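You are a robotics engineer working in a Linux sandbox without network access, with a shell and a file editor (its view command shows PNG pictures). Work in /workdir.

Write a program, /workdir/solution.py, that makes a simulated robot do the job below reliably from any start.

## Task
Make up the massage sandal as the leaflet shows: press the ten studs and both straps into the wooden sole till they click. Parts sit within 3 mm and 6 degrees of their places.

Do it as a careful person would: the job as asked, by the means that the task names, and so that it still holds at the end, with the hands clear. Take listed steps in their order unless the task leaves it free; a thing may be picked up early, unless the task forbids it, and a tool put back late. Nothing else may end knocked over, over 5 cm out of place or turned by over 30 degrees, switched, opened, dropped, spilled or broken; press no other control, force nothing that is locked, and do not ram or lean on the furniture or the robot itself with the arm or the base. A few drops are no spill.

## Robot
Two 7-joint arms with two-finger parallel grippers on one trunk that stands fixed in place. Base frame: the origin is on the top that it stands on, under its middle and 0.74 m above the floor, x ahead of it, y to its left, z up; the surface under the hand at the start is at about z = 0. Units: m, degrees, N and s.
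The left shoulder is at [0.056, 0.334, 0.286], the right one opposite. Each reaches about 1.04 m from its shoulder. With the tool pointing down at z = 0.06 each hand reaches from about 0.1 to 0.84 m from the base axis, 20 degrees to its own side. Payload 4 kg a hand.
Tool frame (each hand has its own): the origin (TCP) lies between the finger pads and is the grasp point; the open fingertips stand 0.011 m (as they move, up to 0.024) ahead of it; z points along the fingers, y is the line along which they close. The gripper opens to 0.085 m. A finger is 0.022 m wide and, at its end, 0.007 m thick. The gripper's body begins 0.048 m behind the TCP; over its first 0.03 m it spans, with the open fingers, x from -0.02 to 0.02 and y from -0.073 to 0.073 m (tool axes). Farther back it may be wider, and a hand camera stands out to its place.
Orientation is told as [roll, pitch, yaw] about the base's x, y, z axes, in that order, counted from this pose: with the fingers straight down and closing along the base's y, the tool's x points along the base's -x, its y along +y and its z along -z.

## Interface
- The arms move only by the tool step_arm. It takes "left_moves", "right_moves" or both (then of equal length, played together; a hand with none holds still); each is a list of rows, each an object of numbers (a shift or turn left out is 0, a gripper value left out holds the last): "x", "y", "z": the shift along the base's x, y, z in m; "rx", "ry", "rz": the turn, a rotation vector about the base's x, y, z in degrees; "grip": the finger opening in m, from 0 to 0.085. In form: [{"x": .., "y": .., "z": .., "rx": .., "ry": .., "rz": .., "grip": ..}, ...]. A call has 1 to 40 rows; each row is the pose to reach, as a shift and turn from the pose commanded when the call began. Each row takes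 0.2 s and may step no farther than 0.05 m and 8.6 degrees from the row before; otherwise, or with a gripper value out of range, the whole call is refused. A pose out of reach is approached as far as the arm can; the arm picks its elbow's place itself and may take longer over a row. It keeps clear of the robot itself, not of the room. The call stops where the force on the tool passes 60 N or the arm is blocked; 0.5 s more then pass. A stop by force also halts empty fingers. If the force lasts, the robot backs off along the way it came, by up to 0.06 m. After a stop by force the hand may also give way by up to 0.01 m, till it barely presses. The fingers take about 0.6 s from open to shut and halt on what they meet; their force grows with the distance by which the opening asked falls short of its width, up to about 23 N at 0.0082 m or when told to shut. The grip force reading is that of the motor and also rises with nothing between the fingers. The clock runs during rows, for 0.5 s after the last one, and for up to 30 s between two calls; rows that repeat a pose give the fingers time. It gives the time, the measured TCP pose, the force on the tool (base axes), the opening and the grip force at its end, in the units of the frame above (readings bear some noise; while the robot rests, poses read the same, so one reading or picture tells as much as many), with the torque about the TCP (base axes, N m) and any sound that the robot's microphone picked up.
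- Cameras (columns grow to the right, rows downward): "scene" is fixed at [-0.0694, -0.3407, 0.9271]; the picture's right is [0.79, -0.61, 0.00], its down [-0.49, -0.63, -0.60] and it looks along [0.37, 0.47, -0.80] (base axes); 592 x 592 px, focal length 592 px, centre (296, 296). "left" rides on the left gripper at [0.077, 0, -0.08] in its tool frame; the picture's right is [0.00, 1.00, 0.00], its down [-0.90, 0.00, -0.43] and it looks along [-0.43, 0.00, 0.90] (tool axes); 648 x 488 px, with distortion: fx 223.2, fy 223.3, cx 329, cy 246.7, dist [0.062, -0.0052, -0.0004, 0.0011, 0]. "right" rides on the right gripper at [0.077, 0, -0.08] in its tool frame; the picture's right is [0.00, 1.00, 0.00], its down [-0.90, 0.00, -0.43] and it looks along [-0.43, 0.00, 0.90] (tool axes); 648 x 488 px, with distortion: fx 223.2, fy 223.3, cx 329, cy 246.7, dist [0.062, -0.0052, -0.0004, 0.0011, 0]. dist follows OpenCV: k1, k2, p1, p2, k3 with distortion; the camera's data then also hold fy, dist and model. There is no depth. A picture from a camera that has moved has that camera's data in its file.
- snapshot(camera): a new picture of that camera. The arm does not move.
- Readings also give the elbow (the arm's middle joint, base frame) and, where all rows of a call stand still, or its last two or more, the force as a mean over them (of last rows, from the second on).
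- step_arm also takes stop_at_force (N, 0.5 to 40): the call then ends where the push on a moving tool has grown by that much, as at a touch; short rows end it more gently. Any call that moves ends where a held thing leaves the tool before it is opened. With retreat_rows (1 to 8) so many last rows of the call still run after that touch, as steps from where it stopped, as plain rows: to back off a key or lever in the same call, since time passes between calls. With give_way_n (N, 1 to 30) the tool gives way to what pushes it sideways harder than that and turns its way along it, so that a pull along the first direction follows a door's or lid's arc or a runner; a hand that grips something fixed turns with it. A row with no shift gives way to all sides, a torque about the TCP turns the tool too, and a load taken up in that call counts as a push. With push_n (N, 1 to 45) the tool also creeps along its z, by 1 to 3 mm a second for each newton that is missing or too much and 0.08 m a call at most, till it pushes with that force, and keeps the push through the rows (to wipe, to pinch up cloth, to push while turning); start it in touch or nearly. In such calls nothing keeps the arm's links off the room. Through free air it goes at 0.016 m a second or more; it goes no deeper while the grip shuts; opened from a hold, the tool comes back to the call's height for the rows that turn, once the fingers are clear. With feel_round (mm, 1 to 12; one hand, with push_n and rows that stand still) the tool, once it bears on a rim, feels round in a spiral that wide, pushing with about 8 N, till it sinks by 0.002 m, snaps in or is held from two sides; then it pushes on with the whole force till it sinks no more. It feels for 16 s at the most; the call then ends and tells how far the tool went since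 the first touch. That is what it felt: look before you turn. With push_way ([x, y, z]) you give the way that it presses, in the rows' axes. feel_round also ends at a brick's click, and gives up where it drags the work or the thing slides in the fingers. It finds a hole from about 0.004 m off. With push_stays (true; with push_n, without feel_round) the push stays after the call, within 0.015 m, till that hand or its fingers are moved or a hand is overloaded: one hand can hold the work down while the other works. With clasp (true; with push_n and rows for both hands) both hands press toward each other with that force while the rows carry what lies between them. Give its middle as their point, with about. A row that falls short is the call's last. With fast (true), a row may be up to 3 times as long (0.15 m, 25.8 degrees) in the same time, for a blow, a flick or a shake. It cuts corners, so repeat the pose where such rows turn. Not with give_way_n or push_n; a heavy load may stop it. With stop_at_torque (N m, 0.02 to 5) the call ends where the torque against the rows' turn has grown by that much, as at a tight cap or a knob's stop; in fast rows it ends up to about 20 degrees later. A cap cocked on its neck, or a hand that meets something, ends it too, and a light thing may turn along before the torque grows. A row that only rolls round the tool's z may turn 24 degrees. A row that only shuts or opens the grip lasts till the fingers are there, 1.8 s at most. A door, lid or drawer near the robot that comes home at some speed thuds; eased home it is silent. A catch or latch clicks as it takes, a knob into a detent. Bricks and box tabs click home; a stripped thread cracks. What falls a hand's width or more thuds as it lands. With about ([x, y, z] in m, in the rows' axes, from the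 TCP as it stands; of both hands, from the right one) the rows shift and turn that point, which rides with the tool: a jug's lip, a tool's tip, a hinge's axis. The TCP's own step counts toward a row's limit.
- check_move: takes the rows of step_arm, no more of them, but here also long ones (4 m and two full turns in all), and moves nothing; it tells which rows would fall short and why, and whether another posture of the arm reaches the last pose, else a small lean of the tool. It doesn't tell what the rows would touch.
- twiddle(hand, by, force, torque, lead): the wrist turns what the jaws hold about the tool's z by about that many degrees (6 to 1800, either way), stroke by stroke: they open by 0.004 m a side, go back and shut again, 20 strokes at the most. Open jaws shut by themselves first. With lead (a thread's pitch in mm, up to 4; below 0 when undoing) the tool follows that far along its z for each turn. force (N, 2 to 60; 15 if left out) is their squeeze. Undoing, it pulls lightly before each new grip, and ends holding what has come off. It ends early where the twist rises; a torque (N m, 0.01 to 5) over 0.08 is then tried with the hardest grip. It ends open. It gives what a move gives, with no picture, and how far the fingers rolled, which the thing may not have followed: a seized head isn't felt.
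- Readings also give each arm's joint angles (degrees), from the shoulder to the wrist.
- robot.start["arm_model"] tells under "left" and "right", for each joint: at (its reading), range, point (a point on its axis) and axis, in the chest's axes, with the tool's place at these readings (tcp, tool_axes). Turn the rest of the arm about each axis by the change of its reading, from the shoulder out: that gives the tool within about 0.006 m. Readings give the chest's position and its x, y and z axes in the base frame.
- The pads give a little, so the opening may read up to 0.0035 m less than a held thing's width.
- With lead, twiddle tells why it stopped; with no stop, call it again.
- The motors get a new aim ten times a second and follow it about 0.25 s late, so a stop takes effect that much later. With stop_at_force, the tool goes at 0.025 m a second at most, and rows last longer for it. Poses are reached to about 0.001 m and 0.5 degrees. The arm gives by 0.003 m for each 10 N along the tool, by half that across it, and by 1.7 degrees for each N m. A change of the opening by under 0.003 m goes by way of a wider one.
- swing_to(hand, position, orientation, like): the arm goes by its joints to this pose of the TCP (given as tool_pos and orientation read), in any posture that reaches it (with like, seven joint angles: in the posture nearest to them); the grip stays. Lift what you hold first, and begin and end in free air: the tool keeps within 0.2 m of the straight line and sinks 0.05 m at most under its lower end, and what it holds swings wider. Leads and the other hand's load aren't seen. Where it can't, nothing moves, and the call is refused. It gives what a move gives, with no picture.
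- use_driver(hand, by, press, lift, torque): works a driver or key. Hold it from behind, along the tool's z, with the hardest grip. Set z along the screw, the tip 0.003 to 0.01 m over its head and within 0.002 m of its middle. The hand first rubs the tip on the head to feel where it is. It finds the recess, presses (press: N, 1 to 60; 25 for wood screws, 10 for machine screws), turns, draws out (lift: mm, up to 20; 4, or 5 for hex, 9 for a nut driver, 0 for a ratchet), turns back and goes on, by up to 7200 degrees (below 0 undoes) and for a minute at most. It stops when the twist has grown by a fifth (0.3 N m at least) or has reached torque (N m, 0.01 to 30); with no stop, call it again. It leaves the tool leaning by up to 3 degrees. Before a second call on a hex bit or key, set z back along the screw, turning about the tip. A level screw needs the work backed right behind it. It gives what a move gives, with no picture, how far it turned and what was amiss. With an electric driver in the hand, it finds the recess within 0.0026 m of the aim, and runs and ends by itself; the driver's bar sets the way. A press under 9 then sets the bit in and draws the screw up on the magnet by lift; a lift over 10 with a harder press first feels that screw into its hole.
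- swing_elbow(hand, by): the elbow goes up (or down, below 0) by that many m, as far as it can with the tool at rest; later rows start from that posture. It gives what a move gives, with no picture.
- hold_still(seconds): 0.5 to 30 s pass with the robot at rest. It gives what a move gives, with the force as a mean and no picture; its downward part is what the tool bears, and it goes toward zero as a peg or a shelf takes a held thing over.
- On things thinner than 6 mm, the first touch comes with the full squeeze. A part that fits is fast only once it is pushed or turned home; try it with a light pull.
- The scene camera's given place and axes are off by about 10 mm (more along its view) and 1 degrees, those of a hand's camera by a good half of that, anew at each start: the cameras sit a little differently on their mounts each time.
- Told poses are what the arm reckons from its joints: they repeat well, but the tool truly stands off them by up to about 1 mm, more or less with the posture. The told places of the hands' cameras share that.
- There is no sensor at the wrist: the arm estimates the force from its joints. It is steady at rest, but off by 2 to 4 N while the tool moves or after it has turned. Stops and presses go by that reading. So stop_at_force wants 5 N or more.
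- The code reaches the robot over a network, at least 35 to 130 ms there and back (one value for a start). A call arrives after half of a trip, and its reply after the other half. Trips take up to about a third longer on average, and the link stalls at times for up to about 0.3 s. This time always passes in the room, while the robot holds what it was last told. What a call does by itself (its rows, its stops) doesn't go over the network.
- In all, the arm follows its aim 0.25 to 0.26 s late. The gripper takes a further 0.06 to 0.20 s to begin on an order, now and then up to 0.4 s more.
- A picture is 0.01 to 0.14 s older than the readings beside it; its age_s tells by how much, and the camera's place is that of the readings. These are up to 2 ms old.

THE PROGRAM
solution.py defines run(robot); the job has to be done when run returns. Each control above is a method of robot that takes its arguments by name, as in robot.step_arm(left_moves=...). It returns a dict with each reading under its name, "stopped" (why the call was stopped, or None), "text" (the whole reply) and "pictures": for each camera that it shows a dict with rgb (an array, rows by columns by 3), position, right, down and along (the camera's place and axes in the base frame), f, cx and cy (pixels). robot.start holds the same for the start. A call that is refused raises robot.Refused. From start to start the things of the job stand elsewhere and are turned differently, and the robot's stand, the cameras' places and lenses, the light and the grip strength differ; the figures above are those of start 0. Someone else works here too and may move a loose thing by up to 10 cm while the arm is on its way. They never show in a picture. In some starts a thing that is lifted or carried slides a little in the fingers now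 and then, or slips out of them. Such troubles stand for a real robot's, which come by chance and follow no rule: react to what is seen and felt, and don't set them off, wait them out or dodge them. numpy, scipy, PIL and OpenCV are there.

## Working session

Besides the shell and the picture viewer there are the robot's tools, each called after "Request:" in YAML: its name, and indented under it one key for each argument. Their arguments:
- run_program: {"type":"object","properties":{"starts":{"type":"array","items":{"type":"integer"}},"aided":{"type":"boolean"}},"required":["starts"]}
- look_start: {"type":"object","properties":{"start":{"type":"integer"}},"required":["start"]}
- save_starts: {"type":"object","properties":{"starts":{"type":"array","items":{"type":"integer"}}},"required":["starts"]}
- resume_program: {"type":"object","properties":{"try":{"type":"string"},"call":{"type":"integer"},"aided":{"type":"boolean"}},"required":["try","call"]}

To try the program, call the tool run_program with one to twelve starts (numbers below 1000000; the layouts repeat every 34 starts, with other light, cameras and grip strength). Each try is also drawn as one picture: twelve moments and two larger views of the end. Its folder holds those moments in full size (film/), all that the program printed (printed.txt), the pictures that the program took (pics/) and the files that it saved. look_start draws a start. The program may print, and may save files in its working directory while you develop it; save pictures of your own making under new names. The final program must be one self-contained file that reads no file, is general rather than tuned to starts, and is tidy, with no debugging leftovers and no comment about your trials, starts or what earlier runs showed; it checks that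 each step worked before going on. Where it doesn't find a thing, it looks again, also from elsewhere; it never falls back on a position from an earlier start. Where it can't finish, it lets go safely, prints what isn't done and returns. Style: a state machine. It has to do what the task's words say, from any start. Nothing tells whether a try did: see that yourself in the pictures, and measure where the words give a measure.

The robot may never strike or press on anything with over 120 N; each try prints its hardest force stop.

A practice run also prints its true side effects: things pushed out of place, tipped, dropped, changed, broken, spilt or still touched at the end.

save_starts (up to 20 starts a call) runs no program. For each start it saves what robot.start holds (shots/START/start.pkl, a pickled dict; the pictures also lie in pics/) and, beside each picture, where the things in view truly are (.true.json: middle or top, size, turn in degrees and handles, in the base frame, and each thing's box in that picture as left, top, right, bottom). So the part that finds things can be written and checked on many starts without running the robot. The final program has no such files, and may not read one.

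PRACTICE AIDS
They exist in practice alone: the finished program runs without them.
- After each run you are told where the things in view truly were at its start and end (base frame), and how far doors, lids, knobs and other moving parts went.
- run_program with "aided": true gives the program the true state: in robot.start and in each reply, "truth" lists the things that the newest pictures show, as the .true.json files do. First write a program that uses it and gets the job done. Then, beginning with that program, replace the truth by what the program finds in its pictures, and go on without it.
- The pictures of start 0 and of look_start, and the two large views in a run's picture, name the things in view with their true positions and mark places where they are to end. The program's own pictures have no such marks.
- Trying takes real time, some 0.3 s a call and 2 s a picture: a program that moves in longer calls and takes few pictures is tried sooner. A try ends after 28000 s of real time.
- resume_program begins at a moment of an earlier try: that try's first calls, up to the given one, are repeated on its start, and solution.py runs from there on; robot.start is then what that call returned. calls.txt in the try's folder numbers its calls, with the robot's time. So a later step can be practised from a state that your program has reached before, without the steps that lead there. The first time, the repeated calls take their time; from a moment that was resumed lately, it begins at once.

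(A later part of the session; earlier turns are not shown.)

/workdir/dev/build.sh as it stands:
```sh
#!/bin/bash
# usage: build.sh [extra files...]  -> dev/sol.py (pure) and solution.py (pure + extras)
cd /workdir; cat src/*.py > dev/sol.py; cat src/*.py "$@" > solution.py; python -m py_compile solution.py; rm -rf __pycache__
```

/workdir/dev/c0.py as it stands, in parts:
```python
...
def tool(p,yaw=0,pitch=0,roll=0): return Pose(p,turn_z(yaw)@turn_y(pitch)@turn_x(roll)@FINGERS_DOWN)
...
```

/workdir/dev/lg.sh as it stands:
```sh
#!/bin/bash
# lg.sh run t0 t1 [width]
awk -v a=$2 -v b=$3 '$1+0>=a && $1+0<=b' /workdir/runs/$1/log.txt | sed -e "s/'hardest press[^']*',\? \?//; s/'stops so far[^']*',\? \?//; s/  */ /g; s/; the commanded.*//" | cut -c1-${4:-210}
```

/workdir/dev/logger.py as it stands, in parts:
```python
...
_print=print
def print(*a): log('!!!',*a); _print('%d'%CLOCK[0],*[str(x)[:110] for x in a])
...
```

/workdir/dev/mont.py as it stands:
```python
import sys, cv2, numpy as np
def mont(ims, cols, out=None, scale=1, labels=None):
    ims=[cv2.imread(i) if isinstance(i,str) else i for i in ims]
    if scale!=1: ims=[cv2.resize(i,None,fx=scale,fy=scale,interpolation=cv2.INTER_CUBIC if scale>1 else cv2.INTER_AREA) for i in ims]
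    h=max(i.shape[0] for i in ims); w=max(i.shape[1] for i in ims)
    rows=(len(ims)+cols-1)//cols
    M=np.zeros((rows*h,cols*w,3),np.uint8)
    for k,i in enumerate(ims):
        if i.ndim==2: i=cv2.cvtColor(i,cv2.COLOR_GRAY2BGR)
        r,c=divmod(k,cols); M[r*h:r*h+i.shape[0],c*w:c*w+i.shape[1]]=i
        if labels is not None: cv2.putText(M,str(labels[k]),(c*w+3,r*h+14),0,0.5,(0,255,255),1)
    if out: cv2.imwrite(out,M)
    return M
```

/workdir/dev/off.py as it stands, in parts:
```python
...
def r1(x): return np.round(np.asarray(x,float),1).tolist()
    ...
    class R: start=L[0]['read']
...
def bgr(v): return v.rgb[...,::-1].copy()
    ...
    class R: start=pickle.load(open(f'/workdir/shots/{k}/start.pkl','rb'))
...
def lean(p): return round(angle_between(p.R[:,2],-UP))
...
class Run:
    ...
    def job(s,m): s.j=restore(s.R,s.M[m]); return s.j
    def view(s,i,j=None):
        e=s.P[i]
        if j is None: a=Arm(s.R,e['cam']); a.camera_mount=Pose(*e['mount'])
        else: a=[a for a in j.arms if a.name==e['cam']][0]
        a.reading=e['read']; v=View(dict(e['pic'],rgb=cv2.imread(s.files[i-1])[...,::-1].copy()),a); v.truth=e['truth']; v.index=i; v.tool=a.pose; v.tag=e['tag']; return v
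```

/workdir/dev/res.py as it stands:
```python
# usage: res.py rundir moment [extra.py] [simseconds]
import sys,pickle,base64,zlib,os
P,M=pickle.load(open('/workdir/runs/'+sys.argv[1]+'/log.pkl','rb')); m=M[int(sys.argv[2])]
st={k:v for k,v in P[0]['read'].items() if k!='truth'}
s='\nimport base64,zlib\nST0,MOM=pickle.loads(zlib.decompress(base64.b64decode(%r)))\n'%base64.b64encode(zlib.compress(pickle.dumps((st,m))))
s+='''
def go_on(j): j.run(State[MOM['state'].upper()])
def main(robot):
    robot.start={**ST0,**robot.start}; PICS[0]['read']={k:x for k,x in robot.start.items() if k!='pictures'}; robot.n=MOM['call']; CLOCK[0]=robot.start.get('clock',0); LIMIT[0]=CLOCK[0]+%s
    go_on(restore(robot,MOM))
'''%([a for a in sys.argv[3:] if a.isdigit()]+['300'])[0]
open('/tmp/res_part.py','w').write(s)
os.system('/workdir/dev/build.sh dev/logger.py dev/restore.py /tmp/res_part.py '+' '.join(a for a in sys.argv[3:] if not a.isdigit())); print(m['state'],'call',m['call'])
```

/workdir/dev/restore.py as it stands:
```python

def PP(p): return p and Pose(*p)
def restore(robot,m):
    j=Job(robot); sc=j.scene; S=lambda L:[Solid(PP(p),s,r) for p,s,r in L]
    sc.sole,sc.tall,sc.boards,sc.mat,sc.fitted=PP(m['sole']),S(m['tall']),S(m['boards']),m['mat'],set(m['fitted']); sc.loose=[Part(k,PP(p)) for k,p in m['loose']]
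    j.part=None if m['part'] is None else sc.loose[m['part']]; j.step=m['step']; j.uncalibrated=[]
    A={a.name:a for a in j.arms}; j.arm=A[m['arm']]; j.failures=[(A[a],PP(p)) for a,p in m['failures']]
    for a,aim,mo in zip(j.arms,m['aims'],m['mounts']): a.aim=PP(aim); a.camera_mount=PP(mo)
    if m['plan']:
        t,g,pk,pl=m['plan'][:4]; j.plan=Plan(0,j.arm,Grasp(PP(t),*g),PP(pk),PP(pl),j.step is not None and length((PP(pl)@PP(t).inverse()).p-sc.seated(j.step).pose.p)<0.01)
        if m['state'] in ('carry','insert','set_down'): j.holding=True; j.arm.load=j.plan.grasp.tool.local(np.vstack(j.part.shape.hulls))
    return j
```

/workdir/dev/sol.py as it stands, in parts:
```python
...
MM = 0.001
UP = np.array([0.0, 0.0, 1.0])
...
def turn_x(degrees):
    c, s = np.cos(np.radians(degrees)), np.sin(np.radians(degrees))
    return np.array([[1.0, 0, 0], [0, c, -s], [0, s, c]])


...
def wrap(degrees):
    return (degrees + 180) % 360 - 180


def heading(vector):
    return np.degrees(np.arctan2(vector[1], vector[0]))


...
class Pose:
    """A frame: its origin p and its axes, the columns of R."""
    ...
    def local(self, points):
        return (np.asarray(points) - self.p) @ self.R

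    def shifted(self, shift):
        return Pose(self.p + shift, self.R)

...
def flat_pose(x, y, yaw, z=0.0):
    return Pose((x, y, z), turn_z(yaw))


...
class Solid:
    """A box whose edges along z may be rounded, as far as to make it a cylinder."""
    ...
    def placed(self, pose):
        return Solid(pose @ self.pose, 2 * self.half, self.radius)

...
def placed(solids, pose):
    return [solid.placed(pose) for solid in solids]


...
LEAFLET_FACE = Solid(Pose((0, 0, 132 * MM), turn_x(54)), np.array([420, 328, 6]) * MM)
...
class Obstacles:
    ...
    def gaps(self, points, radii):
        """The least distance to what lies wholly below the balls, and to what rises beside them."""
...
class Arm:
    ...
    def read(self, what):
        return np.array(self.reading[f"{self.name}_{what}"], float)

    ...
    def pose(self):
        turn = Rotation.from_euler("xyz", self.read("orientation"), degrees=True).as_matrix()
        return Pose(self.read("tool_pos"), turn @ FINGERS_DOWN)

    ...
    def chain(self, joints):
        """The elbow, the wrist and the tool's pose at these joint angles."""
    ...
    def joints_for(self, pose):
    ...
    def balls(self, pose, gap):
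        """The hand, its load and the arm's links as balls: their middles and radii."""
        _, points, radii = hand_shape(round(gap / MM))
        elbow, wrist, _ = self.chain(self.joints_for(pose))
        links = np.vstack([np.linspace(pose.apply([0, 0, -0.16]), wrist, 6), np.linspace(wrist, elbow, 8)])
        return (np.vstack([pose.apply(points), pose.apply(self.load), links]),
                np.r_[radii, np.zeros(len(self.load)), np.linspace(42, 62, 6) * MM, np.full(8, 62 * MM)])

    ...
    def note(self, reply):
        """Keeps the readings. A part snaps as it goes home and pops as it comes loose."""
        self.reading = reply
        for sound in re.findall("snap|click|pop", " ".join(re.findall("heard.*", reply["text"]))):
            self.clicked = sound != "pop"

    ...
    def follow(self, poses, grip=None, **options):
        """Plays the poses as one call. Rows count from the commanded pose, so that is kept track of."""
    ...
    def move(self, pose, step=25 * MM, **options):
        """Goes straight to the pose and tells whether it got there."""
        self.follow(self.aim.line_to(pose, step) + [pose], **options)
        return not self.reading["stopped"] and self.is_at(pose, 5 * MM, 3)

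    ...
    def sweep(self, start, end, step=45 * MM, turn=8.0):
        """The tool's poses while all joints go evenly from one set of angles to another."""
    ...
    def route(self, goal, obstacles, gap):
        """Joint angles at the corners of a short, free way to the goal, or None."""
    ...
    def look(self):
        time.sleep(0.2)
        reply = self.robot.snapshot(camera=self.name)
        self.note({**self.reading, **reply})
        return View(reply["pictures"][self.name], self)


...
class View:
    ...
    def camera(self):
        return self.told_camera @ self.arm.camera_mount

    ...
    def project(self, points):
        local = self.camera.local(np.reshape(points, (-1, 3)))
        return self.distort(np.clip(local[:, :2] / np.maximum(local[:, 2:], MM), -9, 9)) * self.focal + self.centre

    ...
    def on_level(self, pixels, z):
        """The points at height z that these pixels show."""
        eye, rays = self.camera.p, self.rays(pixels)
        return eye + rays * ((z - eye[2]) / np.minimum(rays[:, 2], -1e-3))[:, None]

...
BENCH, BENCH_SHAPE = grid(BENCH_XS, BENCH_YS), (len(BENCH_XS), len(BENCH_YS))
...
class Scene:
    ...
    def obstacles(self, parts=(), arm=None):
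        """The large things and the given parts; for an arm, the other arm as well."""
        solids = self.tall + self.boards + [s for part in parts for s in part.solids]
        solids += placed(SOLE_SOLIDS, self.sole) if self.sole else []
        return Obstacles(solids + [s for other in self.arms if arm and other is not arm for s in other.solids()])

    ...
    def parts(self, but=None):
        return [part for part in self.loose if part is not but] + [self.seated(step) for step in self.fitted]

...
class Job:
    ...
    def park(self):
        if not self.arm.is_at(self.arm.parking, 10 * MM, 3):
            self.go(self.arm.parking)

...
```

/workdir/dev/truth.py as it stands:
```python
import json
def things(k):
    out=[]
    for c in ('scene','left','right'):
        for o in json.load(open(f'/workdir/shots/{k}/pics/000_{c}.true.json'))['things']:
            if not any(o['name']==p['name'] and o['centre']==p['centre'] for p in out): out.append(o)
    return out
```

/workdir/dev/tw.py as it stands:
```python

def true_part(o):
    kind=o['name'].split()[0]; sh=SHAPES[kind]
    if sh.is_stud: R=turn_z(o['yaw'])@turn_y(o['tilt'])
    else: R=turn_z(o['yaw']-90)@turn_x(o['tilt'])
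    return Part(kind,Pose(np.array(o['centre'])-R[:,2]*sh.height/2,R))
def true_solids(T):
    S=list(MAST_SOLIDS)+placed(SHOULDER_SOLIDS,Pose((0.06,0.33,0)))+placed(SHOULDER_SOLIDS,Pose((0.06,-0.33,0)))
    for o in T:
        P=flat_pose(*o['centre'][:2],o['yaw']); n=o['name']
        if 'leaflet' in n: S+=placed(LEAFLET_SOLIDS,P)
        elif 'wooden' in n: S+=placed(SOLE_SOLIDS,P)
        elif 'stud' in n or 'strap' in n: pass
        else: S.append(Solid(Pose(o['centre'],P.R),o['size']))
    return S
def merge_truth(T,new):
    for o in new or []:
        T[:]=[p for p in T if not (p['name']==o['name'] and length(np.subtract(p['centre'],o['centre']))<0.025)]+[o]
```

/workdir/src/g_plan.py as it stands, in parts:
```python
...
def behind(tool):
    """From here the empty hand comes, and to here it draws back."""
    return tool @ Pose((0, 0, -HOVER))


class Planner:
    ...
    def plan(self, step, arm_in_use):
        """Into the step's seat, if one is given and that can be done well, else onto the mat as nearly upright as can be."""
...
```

```bash
cd /workdir && dev/lg.sh 013_start11 157.9 177 420| grep '#'; dev/lg.sh 013_start15 707 708 500; dev/lg.sh 013_start15 713.7 900 | grep -A14 '== press' | grep -v pic | head -20; ls runs/013_start30/film
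```

```text
 160.4 #56 l 3 [267.0, 235.7, 69.8] err [-1.0, -0.0, -0.4] 0.3 F [0.4, -0.3, 0.8] gap 19.5 j3 23 stop_a=10 
 161.5 #57 l 2 [267.0, 235.7, 69.8] err [0.3, -0.0, -0.5] 0.3 F [-0.4, -0.3, -1.0] gap 19.5 j3 23 
 169.3 #58 l 3 [267.0, 235.7, 69.8] err [-1.2, -3.5, -15.7] 0.6 F [2.8, -0.2, -1.8] gap 19.5 j3 21 push_n=15 feel_r=4 ['the left tool went since the first touch: [-0.0015, -0.0036, -0.0007]', 'stopped in row 3 (left hand): it sank and bears again, or is held from two sides
 170.1 #59 l 1 [265.8, 232.2, 54.1] err [-0.4, 0.2, 0.0] 0.1 F [2.0, 0.3, -2.0] gap 19.5 j3 21 
 171.3 #60 l 3 [265.8, 232.2, 54.1] err [-0.4, 0.2, -0.2] 0.2 F [-0.4, 2.1, 25.7] gap 19.5 j3 21 push_n=25 
 172.2 #61 l 1 [265.4, 232.4, 53.9] err [0.1, 0.0, 0.2] 0.3 F [0.5, 0.8, 1.8] gap 19.5 j3 20 
 173.6 #62 l 1 [265.4, 232.4, 53.9] err [0.1, 0.0, 0.2] 0.2 F [1.7, 0.6, -2.0] gap 27.7 j3 20 
 175.3 #63 l 5 [277.9, 232.5, 102.3] err [1.1, 0.6, -1.0] 0.2 F [1.3, -0.6, -2.5] gap 27.7 j3 25 
 176.9 #65 l 1 [277.9, 232.5, 102.3] err [1.0, 0.6, -1.2] 0.2 F [1.0, -1.1, -1.8] gap 0.0 j3 25 
 707.8 #360 r 3 [313.0, 220.0, 69.9] err [0.1, -0.9, -15.4] 0.4 F [0.6, 0.8, 1.9] gap 13.9 j3 -58 push_n=15 feel_r=4 ['the right tool went since the first touch: [0.0, -0.0005, -0.0008]', 'stopped in row 3 (right hand): it sank and bears again, or is held from two sides
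 774.0 == press m105 7
 786.3 #391 l 1 [273.0, 587.0, 320.0] err [-0.3, -0.4, -0.4] 0.2 F [0.4, -0.7, 0.4] gap 0.0 j3 46 []
 789.4 #392 l 12 [314.0, 221.6, 119.5] err [-0.3, -0.6, -0.1] 0.2 F [0.6, 2.0, 1.2] gap 0.0 j3 10 []
 789.4 sole 106 ([318.1, 180.1], -90.8, 13, 7) TRUE d [-0.1, -0.1, 0.0] -90.0 0
 821.8 #394 l 3 [313.4, 220.5, 84.5] err [-0.1, 0.4, -0.1] 0.3 F [1.5, 0.4, 1.1] gap 0.0 j3 10 stop_a=10 []
 841.3 #395 l 9 [313.4, 220.5, 69.5] err [0.5, -0.0, 0.2] 0.1 F [-1.1, 0.5, 2.6] gap 0.0 j3 8 stop_a=10 ['heard: snap', ]
 846.9 #396 l 3 [313.4, 220.5, 69.5] err [0.4, -0.0, -0.3] 0.2 F [-4.3, 1.0, 22.9] gap 0.0 j3 8 push_n=22 []
 851.6 #397 l 1 [313.8, 220.5, 69.2] err [0.0, -0.2, 0.3] 0.1 F [-0.4, 1.2, 6.7] gap 0.0 j3 8 []
 876.0 #398 l 5 [313.9, 220.6, 119.2] err [-1.1, 0.4, -1.4] 0.1 F [-0.3, 0.1, -2.1] gap 0.0 j3 10 []
 876.0 == confirm m106 7
 876.0 sole 107 ([317.8, 179.7], -90.7, 13, 7) TRUE d [0.2, 0.3, 0.0] -90.0 0
 876.0 seated TRUE d [-0.1, -0.2, 0.3] -173.0 0
 876.0 == choose m107 7
00_0s.png
01_49s.png
02_83s.png
03_145s.png
04_207s.png
05_260s.png
06_363s.png
07_456s.png
08_638s.png
09_892s.png
10_993s.png
11_1137s.png
```

View /workdir/runs/013_start30/film.png

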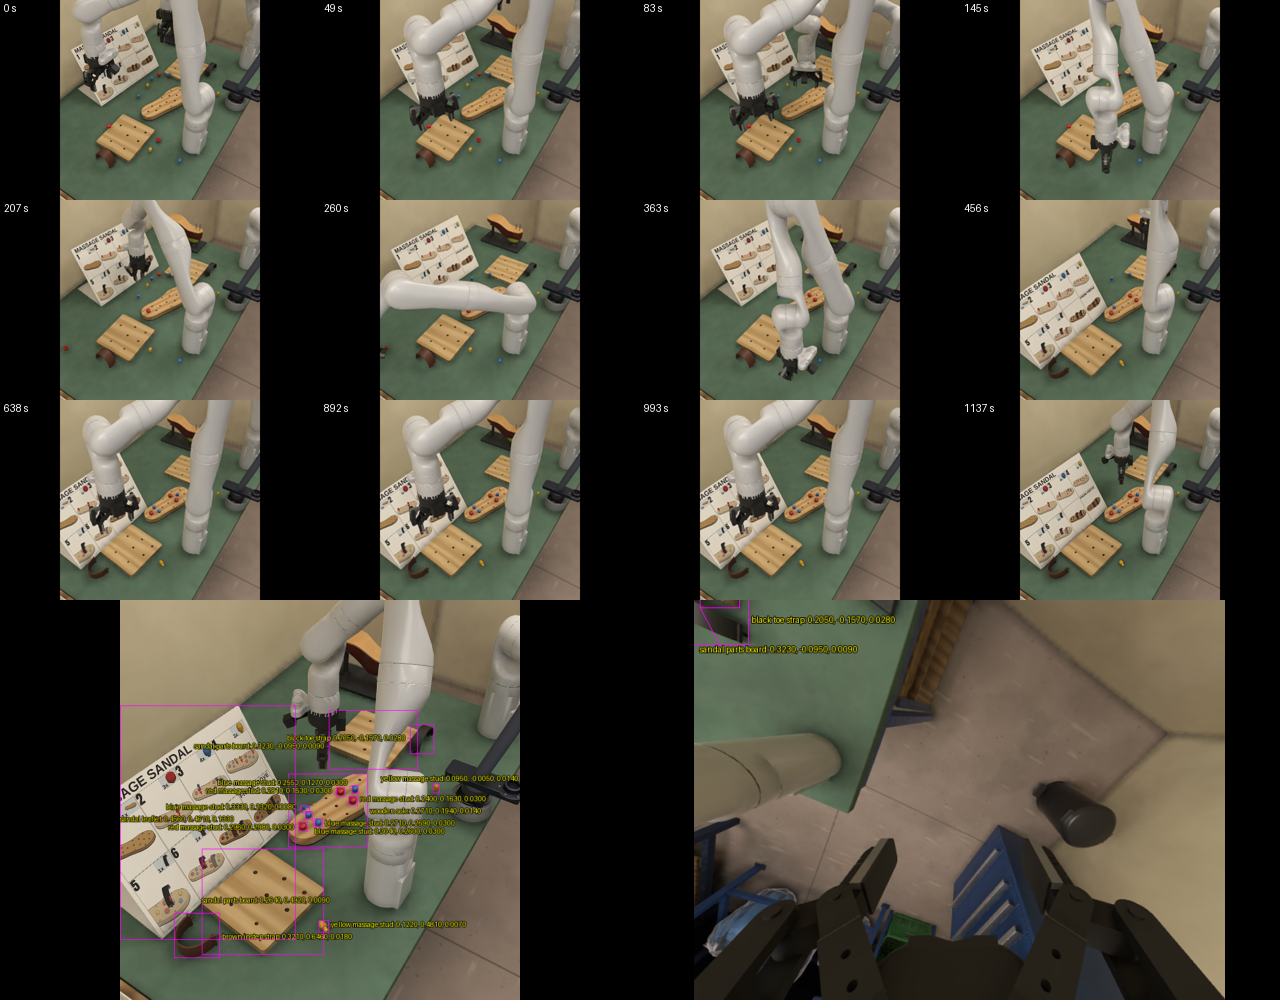

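```bash
cd /workdir && cat > /tmp/a1.py <<'E'
exec(open('/workdir/dev/off.py').read())
r=Run('013_start30'); j=r.job(57)
L,Rr=j.arms; L.aim=L.parking
ob=j.scene.obstacles(j.scene.parts(),Rr); ob2=j.scene.obstacles(j.scene.parts())
g=behind(j.plan.pick)
print('ends',[ob.gaps(*Rr.balls(p,0.034))*1000 for p in (Rr.aim,g)])
c=Rr.route(g,ob,0.034); print(c)
for s,e in zip(c,c[1:]):
    for p in Rr.sweep(s,e)[::2]: print(r1(p.p*1000),lean(p),round(heading(p.R[:,0])),r1(ob.gaps(*Rr.balls(p,0.034))*1000),r1(Rr.chain(Rr.joints_for(p))[1]*1000))
# truth of leaflet in time
for i,e in enumerate(r.P):
    for o in e.get('truth') or []:
        if 'leaf' in o['name'] and 40<i<62: print(i,e['call'],o['centre'],o['yaw'])
print(Rr.upper,Rr.fore,Rr.hand)
E
python /tmp/a1.py; grep -n 'stopped in row 32' runs/013_start30/log.txt | head -1 | cut -c150-600
```

```text
ends [array([297.13, 160.47]), array([63.32, 94.82])]
[[-60.     0.71   0.   103.49  -0.    75.8   90.  ]
 [ 56.85  55.99   0.    38.66  -0.    85.35  95.2 ]
 [ 56.85  59.98   0.    48.7   -0.    71.33  95.2 ]]
[239.8, -599.0, 321.3] 0 34 [298.4, 174.0] [239.8, -599.0, 630.8]
[291.3, -593.3, 322.6] 0 42 [299.7, 200.7] [291.3, -593.3, 632.1]
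[344.0, -578.3, 322.3] 0 50 [299.5, 227.0] [344.0, -578.3, 631.8]
[396.0, -553.5, 320.4] 0 58 [297.6, 252.9] [396.0, -553.5, 629.9]
[445.8, -518.9, 317.0] 0 65 [294.1, 278.3] [445.8, -518.9, 626.5]
[491.4, -474.8, 312.0] 0 73 [289.1, 303.2] [491.4, -474.8, 621.5]
[531.1, -421.7, 305.4] 0 81 [282.6, 327.5] [531.1, -421.7, 614.9]
[563.2, -360.5, 297.4] 0 89 [274.6, inf] [563.2, -360.5, 606.9]
[586.1, -292.6, 288.0] 0 97 [265.1, inf] [586.1, -292.6, 597.5]
[598.7, -219.4, 277.1] 0 105 [254.2, inf] [598.7, -219.4, 586.6]
[599.9, -142.6, 264.9] 0 113 [242.1, 35.9] [599.9, -142.6, 574.4]
[589.0, -64.1, 251.5] 0 121 [228.6, 16.2] [589.0, -64.1, 561.0]
[565.5, 13.9, 236.8] 0 128 [213.9, 37.1] [565.5, 13.9, 546.3]
[529.6, 89.4, 221.0] 0 136 [198.1, 67.4] [529.6, 89.4, 530.5]
[481.6, 160.2, 204.1] 0 144 [181.2, 106.5] [481.6, 160.2, 513.6]
[422.2, 224.3, 186.2] 0 152 [163.3, 153.6] [422.2, 224.3, 495.7]
[423.4, 226.2, 152.6] 0 152 [129.7, 133.1] [423.4, 226.2, 462.1]
[422.2, 224.3, 86.2] 0 152 [63.3, 94.8] [422.2, 224.3, 395.7]
41 169 [0.603, 0.147, 0.133] -99.0
42 171 [0.603, 0.147, 0.133] -99.0
43 173 [0.603, 0.147, 0.133] -99.0
44 179 [0.603, 0.147, 0.133] -99.0
45 187 [0.603, 0.147, 0.133] -99.0
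47 191 [0.603, 0.147, 0.133] -99.0
49 198 [0.603, 0.147, 0.133] -99.0
50 204 [0.603, 0.147, 0.133] -99.0
51 206 [0.603, 0.147, 0.133] -99.0
52 208 [0.603, 0.147, 0.133] -99.0
54 217 [0.456, 0.461, 0.133] -95.0
55 219 [0.456, 0.461, 0.133] -95.0
56 221 [0.456, 0.461, 0.133] -95.0
57 223 [0.456, 0.461, 0.133] -95.0
58 226 [0.456, 0.461, 0.133] -95.0
59 228 [0.456, 0.461, 0.133] -95.0
61 232 [0.456, 0.461, 0.133] -95.0
0.42083673794002346 0.3144128019022126 0.3095002100160838
 'stopped in row 32 (right hand): the force on the tool passed its limit at 63 N (the readings are from after th']
```

```bash
cd /workdir && cat > dev/e8.py <<'E'

def go_on(j):
    L,R=j.arms; j.park(); j.arm=R
    ob=j.scene.obstacles(j.scene.parts(),R); c=R.route(behind(j.plan.pick),ob,0.034); P=R.sweep(c[0],c[1])
    def st(t):
        e=R.chain(R.joints_for(R.pose))[0]; _print(t,r1(R.pose.p*1000),'J',np.round(R.read('joint angles')).tolist(),'elbow off',r1((R.read('elbow')-e)*1000),'F',r1(R.read('force')),R.reading['stopped'],'t',round(R.reading['clock'],1))
    def leaf():
        R.look(); _print([ (o['centre'],o['yaw']) for o in PICS[-1]['truth'] if 'leaf' in o['name']], 'gap',R.gap)
    st('park')
    R.follow(P[:8],0.029); st('8'); _print(R.reading['text'][-300:])
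    R.follow(P[8:19]); st('19'); leaf()
    for i in range(19,27,1):
        R.follow([P[i]],stop_at_force=6); st(i)
        if R.reading['stopped'] or i in (21,22): leaf()
        if R.reading['stopped']: break
    leaf()
    R.move(R.aim.shifted(UP*0.08))
    R.note(j.robot.swing_elbow(hand='right',by=0.4)); st('swung'); _print(R.reading['text'][-300:])
E
python dev/res.py 013_start30 57 dev/e8.py
```

```text
approach call 208
```

Request:
resume_program:
  try: "013_start30"
  call: 208
  aided: true

```text
start 30: the program ran to its end; ended at 420 s after 14 calls; force stops 0; side effects: none; picture: runs/014_start30/film.png
truly, at the start (base frame, m): wooden sole middle [0.281, 0.193, 0.014], turned -109.0 degrees; red massage stud middle [0.427, 0.025, 0.012], turned 90.0 degrees; blue massage stud middle [0.423, 0.224, 0.012], turned 136.0 degrees; blue massage stud middle [0.373, 0.004, 0.02], turned 170.0 degrees; yellow massage stud middle [0.194, 0.456, 0.014], turned 162.0 degrees; yellow massage stud middle [0.095, -0.005, 0.014], turned -72.0 degrees; red massage stud middle [0.417, 0.457, 0.02], turned 64.0 degrees; red massage stud middle [0.194, 0.392, 0.012], turned -9.0 degrees; blue massage stud middle [0.442, 0.076, 0.012], turned -82.0 degrees; yellow massage stud middle [0.43, 0.134, 0.014], turned 61.0 degrees; blue massage stud middle [0.064, 0.437, 0.012], turned 146.0 degrees; brown instep strap middle [0.318, 0.594, 0.035], turned -93.0 degrees; black toe strap middle [0.205, -0.157, 0.028], turned 180.0 degrees; sandal parts board middle [0.323, 0.455, 0.009], turned -90.0 degrees; sandal parts board middle [0.323, -0.095, 0.009], turned -90.0 degrees; sandal leaflet middle [0.603, 0.147, 0.133], turned -99.0 degrees
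truly, at the end (base frame, m): wooden sole middle [0.28, 0.193, 0.014], turned -109.0 degrees; red massage stud middle [0.247, 0.164, 0.03], turned 130.0 degrees; blue massage stud middle [0.423, 0.224, 0.012], turned 136.0 degrees; blue massage stud middle [0.373, 0.004, 0.02], turned 170.0 degrees; yellow massage stud middle [0.194, 0.456, 0.014], turned 162.0 degrees; yellow massage stud middle [0.095, -0.005, 0.014], turned -72.0 degrees; red massage stud middle [0.314, 0.293, 0.03], turned -9.0 degrees; red massage stud middle [0.287, 0.15, 0.03], turned 131.0 degrees; blue massage stud middle [0.442, 0.076, 0.012], turned -82.0 degrees; yellow massage stud middle [0.43, 0.134, 0.014], turned 61.0 degrees; blue massage stud middle [0.319, 0.255, 0.03], turned -18.0 degrees; brown instep strap middle [0.318, 0.594, 0.035], turned -93.0 degrees; black toe strap middle [0.205, -0.157, 0.028], turned 180.0 degrees; sandal leaflet middle [0.589, 0.24, 0.133], turned -99.0 degrees; sandal parts board middle [0.323, -0.095, 0.009], turned -90.0 degrees; sandal parts board middle [0.323, 0.455, 0.009], turned -90.0 degrees
park [214.7, -598.6, 319.7] J [-124.0, 37.0, -107.0, 102.0, 36.0, 90.0, 44.0] elbow off [-154.6, -195.2, -82.5] F [2.5, 1.1, 0.3] None t 396.2
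8 [421.1, -537.1, 318.3] J [-76.0, 41.0, -89.0, 85.0, 41.0, 93.0, 52.0] elbow off [-41.0, -212.6, -85.6] F [2.4, 2.7, 0.7] None t 402.4
0.0289
right_grip_force: 0.1
right_joint angles: [-76.4, 41.1, -89.3, 85.3, 41.1, 93.0, 51.5]
right_elbow: [0.1131, -0.5968, 0.6068]
right joints allow a turn about the tool's z of: [260.0, -140.0]
chest position: [0.0, -0.0001, 0.2858]
chest axes: [[1.0, 0.0, 0.0], [0.0, 1.0, 0.0], [0.0, 0.0, 1.0]]
19 [598.0, -218.9, 276.8] J [-17.0, 54.0, -79.0, 62.0, 53.0, 98.0, 60.0] elbow off [84.6, -156.4, -92.8] F [-0.5, 1.7, -0.1] None t 405.2
[] gap 0.0289
19 [600.3, -181.3, 271.0] J [-12.0, 55.0, -77.0, 60.0, 53.0, 97.0, 62.0] elbow off [90.2, -146.8, -91.3] F [0.9, -1.8, -0.9] None t 408.3
20 [599.6, -142.7, 263.8] J [-7.0, 56.0, -77.0, 58.0, 55.0, 98.0, 63.0] elbow off [96.2, -136.9, -91.5] F [-1.2, 2.4, 3.2] None t 410.4
21 [595.9, -103.0, 257.6] J [-2.0, 57.0, -76.0, 56.0, 55.0, 98.0, 64.0] elbow off [99.6, -126.1, -88.0] F [0.3, -1.0, -1.8] None t 412.6
[([0.603, 0.147, 0.133], -99.0)] gap 0.0289
22 [589.3, -64.0, 250.7] J [3.0, 59.0, -76.0, 54.0, 57.0, 98.0, 65.0] elbow off [104.9, -117.2, -89.2] F [1.6, -0.3, 0.7] None t 415.1
[([0.601, 0.17, 0.133], -99.0)] gap 0.0289
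23 [578.6, -24.8, 244.4] J [8.0, 60.0, -75.0, 52.0, 57.0, 98.0, 66.0] elbow off [106.8, -106.0, -85.8] F [-1.7, -1.9, 0.8] None t 417.6
24 [571.3, 0.8, 243.2] J [11.0, 60.0, -76.0, 51.0, 58.0, 98.0, 67.0] elbow off [111.3, -101.4, -87.5] F [0.7, 2.4, -1.3] stopped in row 1 (right hand): the force on the tool changed by as much as was asked; the commanded pose now lies on the row's line, as far along as the tool got t 419.7
[([0.589, 0.24, 0.133], -99.0)] gap 0.0289
elf.robot.step_arm(**{f"{self.name}_moves": rows}, **options))
              ~~~~~~~~~~~~~~~~~~~^^^^^^^^^^^^^^^^^^^^^^^^^^^^^^^^^^^^^^^^^^^
  File "solution.py", line 1632, in f
    try: r=getattr(s._r,name)(**k)
           ~~~~~~~~~~~~~~~~~~^^^^^
           ~~~~~~~~~~~~^^
Refused: row 1 steps farther than a row can; nothing moved
```

```bash
cd /workdir && cat >> dev/off.py <<'E'
def wire(im,v,solid,col=(0,0,255)):
    c=solid.corners
    for i in range(8):
        for b in (1,2,4):
            if not i&b:
                P=np.linspace(c[i],c[i|b],30); P=P[v.camera.local(P)[:,2]>0.02]
                if len(P)>1: cv2.polylines(im,[np.round(v.project(P)).astype(np.int32)],False,col,1)
    return im
E
cat > /tmp/a2.py <<'E'
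exec(open('/workdir/dev/off.py').read())
r=Run('014_start30'); ims=[]
for i in (1,2):
    v=r.view(i); im=bgr(v)
    for s in placed([LEAFLET_FACE],flat_pose(0.603,0.147,-99)): wire(im,v,s)
    ims.append(im)
r=Run('013_start30')
for i in (2,6):
    v=r.view(i); im=bgr(v)
    for s in placed([LEAFLET_FACE],flat_pose(0.603,0.147,-99)): wire(im,v,s)
    ims.append(im)
cv2.imwrite('v/a.png',np.vstack([np.hstack(ims[:2]),np.hstack(ims[2:])]))
print([o for o in things(30) if 'leaf' in o['name'] or 'shoe' in o['name']])
E
python /tmp/a2.py
```

```text
[{'name': 'sandal leaflet', 'centre': [0.603, 0.147, 0.133], 'size': [0.42, 0.193, 0.265], 'yaw': -99.0, 'tilt': 0, 'foot_top_z': [0.0, 0.265], 'box': [31, 44, 293, 315]}]
```

View /workdir/v/a.png

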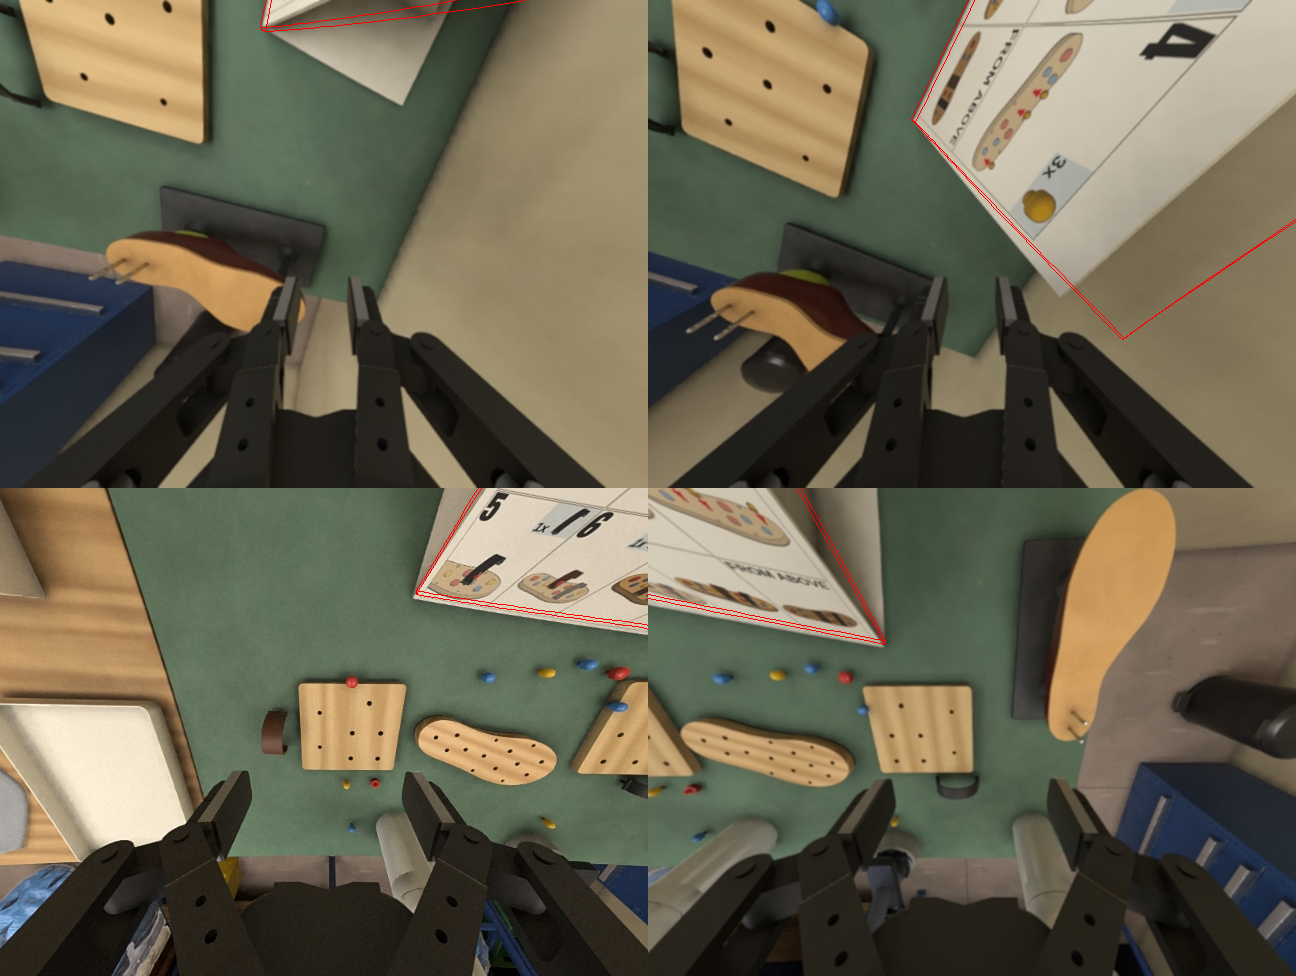

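```bash
cd /workdir && cat > /tmp/a3.py <<'E'
exec(open('/workdir/dev/off.py').read())
r=Run('014_start30'); v=r.view(2); LP=flat_pose(0.603,0.147,-99)
for z in (0.26,0.265,0.27): print(z,LP.local(v.on_level([413,295],z))*1000)
print('foot',LP.local(v.on_level([267,121],0.003))*1000)
v1=r.view(1); print('plate corner',LP.local(v1.on_level([403,105],0.003))*1000)
print('wall',v1.on_level([[505,30],[440,165],[380,292]],0)*1000)
F=Solid(Pose((0,-0.030,0.133),turn_x(64)),np.array([420,297,6])*MM)
ims=[]
def show(r,i,m,LP=None):
    v=r.view(i); im=bgr(v); j=r.job(m)
    if LP: wire(im,v,F.placed(LP))
    for s in j.scene.tall[11:]: wire(im,v,s,(0,255,255))
    ims.append(im)
show(r,1,-1 if 0 else 0,LP) if len(r.M) else None
r=Run('013_start30'); j=r.job(10); T=j.scene.tall[11:]
for vv in (v1,v,r.view(2),r.view(6)):
    im=bgr(vv); wire(im,vv,F.placed(LP))
    for s in T: wire(im,vv,s,(0,255,255))
    ims.append(im)
cv2.imwrite('v/a.png',np.vstack([np.hstack(ims[:2]),np.hstack(ims[2:])]))
for n in ('010_start2','010_start6','010_start27','010_start32','013_start15','013_start17','013_start19','013_start30','013_start31'):
    r=Run(n); m=r.M[6]['mat']; B=BENCH[m.ravel()]; print(n,B.min(0)*1000,B.max(0)*1000,[ (o['centre'],o['size'],o['yaw']) for e in r.P[1:] for o in e['truth'] if 'shoe' in o['name'] and 'box' not in o['name']][:1])
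print({o['name']:(o['centre'],o['size']) for e in r.P[1:] for o in e['truth'] if not any(w in o['name'] for w in ('stud','strap','board','sole','leaf'))})
E
python /tmp/a3.py
```

```text
0.26 [[210.39  59.2  260.  ]]
0.265 [[208.63  55.22 265.  ]]
0.27 [[206.87  51.23 270.  ]]
foot [[208.74 -93.33   3.  ]]
plate corner [[207.21  99.33   3.  ]]
wall [[ 756.18   21.48    0.  ]
 [ 753.59 -130.34    0.  ]
 [ 746.81 -374.82    0.  ]]
010_start2 [   8. -412.] [708. 772.] [([0.478, -0.33, 0.08], [0.13, 0.26, 0.159], -90.0)]
010_start6 [   8. -416.] [708. 768.] [([0.478, -0.33, 0.08], [0.13, 0.26, 0.159], -90.0)]
010_start27 [   8. -412.] [708. 768.] [([0.478, -0.33, 0.08], [0.13, 0.26, 0.159], -90.0)]
010_start32 [   8. -464.] [688. 720.] [([0.428, -0.38, 0.08], [0.13, 0.26, 0.159], -90.0)]
013_start15 [   8. -412.] [708. 772.] [([0.478, -0.33, 0.08], [0.13, 0.26, 0.159], -90.0)]
013_start17 [   8. -412.] [708. 772.] [([0.478, -0.33, 0.08], [0.13, 0.26, 0.159], -90.0)]
013_start19 [   8. -412.] [708. 772.] [([0.478, -0.33, 0.08], [0.13, 0.26, 0.159], -90.0)]
013_start30 [   8. -412.] [708. 772.] [([0.478, -0.33, 0.08], [0.13, 0.26, 0.159], -90.0)]
013_start31 [   8. -464.] [708. 724.] [([0.478, -0.38, 0.08], [0.13, 0.26, 0.159], -90.0)]
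{'upturned shoe': ([0.478, -0.38, 0.08], [0.13, 0.26, 0.159]), 'cream tray': ([0.183, 0.885, 0.018], [0.26, 0.38, 0.035]), 'shoe box': ([0.613, 1.01, 0.052], [0.306, 0.176, 0.103])}
```

View /workdir/v/a.png

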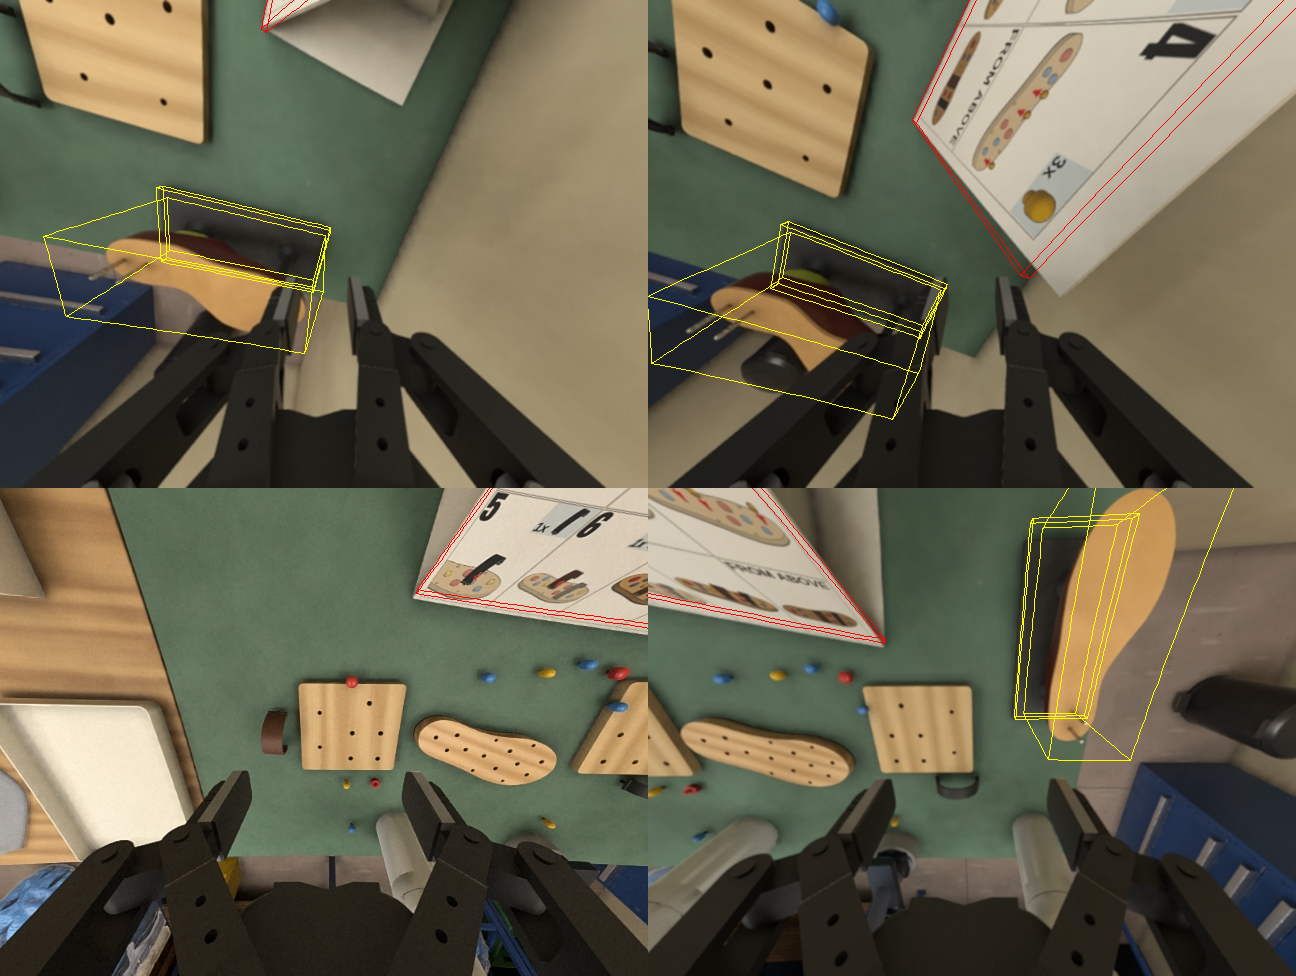

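```bash
cd /workdir && grep -H 'held, in' runs/013_*/log.txt | python -c "
import sys,re
n=0
for l in sys.stdin:
    v=eval(re.search(r'\[.*?\]',l).group()); t=eval(re.search(r'\(.*?\)',l).group()); n+=1
    if max(map(abs,v))>1.9 or t[1]>2: print(l.strip()[9:])
print(n)"; dev/lg.sh 013_start17 140 156 | grep -v pic | cut -c1-150; dev/lg.sh 013_start19 495 509 | grep -v pic| cut -c1-150;  dev/lg.sh 013_start19 660 682 | grep -v pic| cut -c1-150; dev/lg.sh 013_start17 750 764 | grep '#'| cut -c1-250
```

```text
start10/log.txt: 636.0    held, in tool axes [2.3, -0.1, -0.6] (-103.0, 0) yaw -80
start15/log.txt: 277.4    held, in tool axes [2.2, -0.1, 0.4] (168.0, 1) yaw 15
start17/log.txt: 323.9    held, in tool axes [1.6, 0.0, 0.4] (-21.0, 4) yaw -29
start17/log.txt: 356.8    held, in tool axes [-1.2, -0.4, 1.7] (71.0, 7) yaw 135
start24/log.txt: 151.6    held, in tool axes [-0.8, -0.2, 1.1] (117.0, 3) yaw -51
start3/log.txt: 318.6    held, in tool axes [2.0, -0.1, 1.0] (72.0, 0) yaw -91
start31/log.txt: 323.9    held, in tool axes [2.3, 0.2, -0.1] (-39.0, 0) yaw 104
94
 141.4 #48 l 15 [215.2, 598.4, 320.0] err [-0.1, 0.3, 0.3] 0.1 F [1.9, -0.3, 0.4] gap 85.2 j3 30 
 147.6 #49 r 28 [128.0, 127.5, 86.1] err [0.0, -0.0, -0.2] 0.3 F [-1.0, -0.1, 1.3] gap 33.6 j3 -73 
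 147.6 likeness 0.95 1 
 147.6 part red [130.6, 128.1, 12.0] tilt 0 az 0 yaw -5 floor 0.0 TRUE d [-1.6, -0.1, 0.0] -19.0 0
 150.7 #51 r 4 [130.6, 128.1, 36.1] err [0.0, 0.0, 0.4] 0.2 F [0.9, -0.6, -0.6] gap 33.6 j3 -68 stop_a=10 
 151.7 #52 r 1 [130.6, 128.1, 36.1] err [0.0, 0.0, 0.3] 0.2 F [0.8, -0.5, -0.3] gap 19.5 j3 -68 
 153.2 #53 r 5 [130.6, 128.1, 86.1] err [-0.2, 0.2, -0.2] 0.2 F [-0.5, 0.0, -0.6] gap 19.5 j3 -73 
 153.2 == carry m9 0
 155.8 #54 r 10 [314.8, 286.4, 104.1] err [-0.1, 0.1, -0.2] 0.3 F [0.0, -0.9, -1.1] gap 19.5 j3 -72 
 155.8 sole 22 ([316.5, 210.1], -90.2, 14, 0) TRUE d [-0.5, -0.1, 0.0] -90.0 0
 155.8 !!! CARRY: the hand cannot get over the part's place
 155.8 == recover m10 0
 495.4 #252 r 5 [209.5, 199.5, 80.8] err [-0.5, -0.5, 0.2] 0.0 F [-0.9, 0.7, -0.6] gap 14.0 j3 -59 
 495.4 == choose m90 10
 495.4 == inspect m91 10
 501.8 #253 r 29 [215.0, -598.4, 320.0] err [-1.1, 0.3, -0.6] 0.2 F [-0.8, 2.8, 0.2] gap 14.0 j3 -105 
 505.2 #254 l 14 [302.0, 204.3, 98.0] err [-0.8, 0.2, 0.4] 0.3 F [0.2, -0.3, -0.5] gap 22.3 j3 2 
 508.8 #256 l 13 [206.5, 29.8, 98.0] err [-0.8, -0.0, 0.3] 0.2 F [0.6, -1.7, 0.7] gap 22.3 j3 -21 
 508.8 !!! INSPECT: the left arm found no free way
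 508.8 == recover m92 10
 661.8 #317 r 13 [649.1, -181.9, 97.5] err [0.7, 0.1, -0.2] 0.5 F [-1.8, 2.2, -0.2] gap 85.1 j3 -59 
 661.8 likeness 0.69 3 black [569.3, -280.2, 27.5] tilt 180 az -87 yaw 3 floor 0.0
 661.8 part black [569.3, -280.2, 27.5] tilt 180 az -87 yaw 3 floor 0.0 TRUE d [-421.3, 428.2, -14.5] -148.0 90
 661.8 == make_plan m102 10
 661.8 plan left c35.6 w8/21 a135 lean 45>45 [477.9, 592.2, 27.3] cpu 0.9
 661.8 == approach m103 10
 668.6 #319 r 22 [215.0, -598.4, 320.0] err [-0.4, -0.2, -0.5] 0.2 F [-0.3, 0.9, -0.7] gap 85.1 j3 -116 
 676.8 #320 l 36 [609.4, -229.5, 97.0] err [-0.3, 0.5, 0.4] 0.2 F [0.2, -0.1, 1.2] gap 21.2 j3 -25 
 677.6 #321 l 1 [609.4, -229.5, 97.0] err [-0.3, 0.4, 0.4] 0.2 F [-0.2, -0.1, 1.4] gap 21.2 j3 -25 
 677.6 part black [569.3, -280.2, 27.5] tilt 180 az -87 yaw 3 floor 0.0 TRUE d [-421.3, 428.2, -14.5] -148.0 90
 680.7 #323 l 3 [611.4, -264.8, 61.7] err [-0.4, -0.0, -0.7] 0.2 F [-0.1, 0.2, -0.3] gap 21.2 j3 -24 stop_a=10 
 681.7 #324 l 1 [611.4, -264.8, 61.7] err [-0.3, 0.1, -0.5] 0.2 F [0.1, 0.3, -0.3] gap 0.0 j3 -24 
 681.7 !!! PICK: the black part is not in the fingers as it should be
 681.7 == recover m105 10
 751.3 #381 r 20 [526.8, -145.4, 97.5] err [-0.3, 0.6, 0.1] 0.1 F [1.7, -0.1, -0.4] gap 85.2 j3 -70 []
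 755.8 #383 r 17 [703.0, -313.7, 97.5] err [-20.5, 31.1, 2.8] 2.8 F [-39.5, 21.2, 10.8] gap 79.5 j3 -47 []
 756.5 #384 r 1 [682.5, -282.6, 100.3] err [0.1, 0.1, -0.1] 0.1 F [-39.1, 21.1, 10.5] gap 79.5 j3 -47 []
 757.8 #385 r 1 [682.5, -282.6, 100.3] err [2.9, -5.4, 1.6] 1.0 F [-41.5, 19.7, 12.3] gap 74.1 j3 -47 []
 763.9 #386 r 28 [215.2, -598.6, 320.0] err [17.0, -25.0, -3.8] 3.5 F [3.3, 0.8, 0.4] gap 79.5 j3 -115 []
```

```bash
cd /workdir && cat > /tmp/a4.py <<'E'
exec(open('/workdir/dev/off.py').read())
for n in ('010_start2','010_start6','010_start27','010_start32','013_start15','013_start17','013_start19','013_start30','013_start31'):
    r=Run(n); T=[o for e in r.P[1:] for o in e['truth'] if 'leaf' in o['name']][0]; LP=flat_pose(*T['centre'][:2],T['yaw']); s=r.job(6).scene.tall[9]
    print(n,r1(LP.local(s.pose.p)*1000),r1(wrap(heading(s.pose.R[:,0])-T['yaw'])))
r=Run('013_start19'); last=None
for i,e in enumerate(r.P[1:]):
    for o in e['truth']:
        if o['name']=='upturned shoe' and o['centre']!=last: last=o['centre']; print(i+1,e['call'],last,o['yaw'])
print([o for o in things(19) if 'black' in o['name']])
r=Run('013_start31'); 
for i in range(6,11):
    v=r.view(i); print(i,r1(v.tool.p))
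v=r.view(10); cv2.imwrite('v/a.png',bgr(v))
E
python /tmp/a4.py; cat /tmp/t9.py; cat dev/par.sh; grep -n "def true_solids" -A8 dev/tw.py
```

```text
010_start2 [-2.3, 3.5, 132.0] -0.7
010_start6 [1.5, 3.9, 132.0] -1.0
010_start27 [-2.5, 5.8, 132.0] 0.8
010_start32 [0.7, 4.8, 132.0] 0.1
013_start15 [-0.6, 5.2, 132.0] 0.8
013_start17 [-1.7, 5.3, 132.0] 0.3
013_start19 [1.4, 4.4, 132.0] -0.6
013_start30 [-1.4, 3.4, 132.0] 0.0
013_start31 [-0.6, 7.6, 132.0] 1.0
1 6 [0.478, -0.33, 0.08] -90.0
100 322 [0.478, -0.341, 0.08] -95.0
[{'name': 'black toe strap', 'centre': [0.374, -0.219, 0.028], 'size': [0.026, 0.095, 0.055], 'yaw': 98.0, 'tilt': 0, 'foot_top_z': [0.0, 0.055], 'box': [494, 340, 529, 384]}]
6 [0.4, -0.2, 0.3]
7 [0.4, 0.0, 0.3]
8 [0.2, 0.1, 0.3]
9 [0.2, -0.1, 0.3]
10 [0.3, -0.4, 0.3]
exec(open('/workdir/dev/off.py').read())
for k in range(int(sys.argv[1]),34,2):
    sc=true_scene(k); arm=sc.arms[0]; t0=time.time(); out=[]
    for step,(kind,_) in enumerate(LEAFLET_STEPS):
        c=[p for p in sc.loose if p.kind==kind]
        if c:
            p=c[0]; o=[]; t=time.time(); name='%s t%d'%(kind,round(p.tilt))
            for it in range(4):
                pl=Planner(sc,p,[]).plan(step,arm); o.append(pdesc(pl)); sc.loose.remove(p)
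                if not pl or pl.inserts: break
                p=Part(kind,pl.place@pl.grasp.tool.inverse()); sc.loose.append(p); arm=pl.arm
            if len(o)>1 or not pl or pl.cost>7: out.append((name,o,'%.1fs'%(time.time()-t)))
        sc.fitted.add(step)
    for o in out: print(k,*o)
#!/bin/bash
export OMP_NUM_THREADS=1 OPENBLAS_NUM_THREADS=1; f=$1; shift; python $f 0 "$@" > /tmp/o0 2>&1 & python $f 1 "$@" >/tmp/o1 2>&1; wait; cat /tmp/o0 /tmp/o1
7:def true_solids(T):
8-    S=list(MAST_SOLIDS)+placed(SHOULDER_SOLIDS,Pose((0.06,0.33,0)))+placed(SHOULDER_SOLIDS,Pose((0.06,-0.33,0)))
9-    for o in T:
10-        P=flat_pose(*o['centre'][:2],o['yaw']); n=o['name']
11-        if 'leaflet' in n: S+=placed(LEAFLET_SOLIDS,P)
12-        elif 'wooden' in n: S+=placed(SOLE_SOLIDS,P)
13-        elif 'stud' in n or 'strap' in n: pass
14-        else: S.append(Solid(Pose(o['centre'],P.R),o['size']))
15-    return S
```

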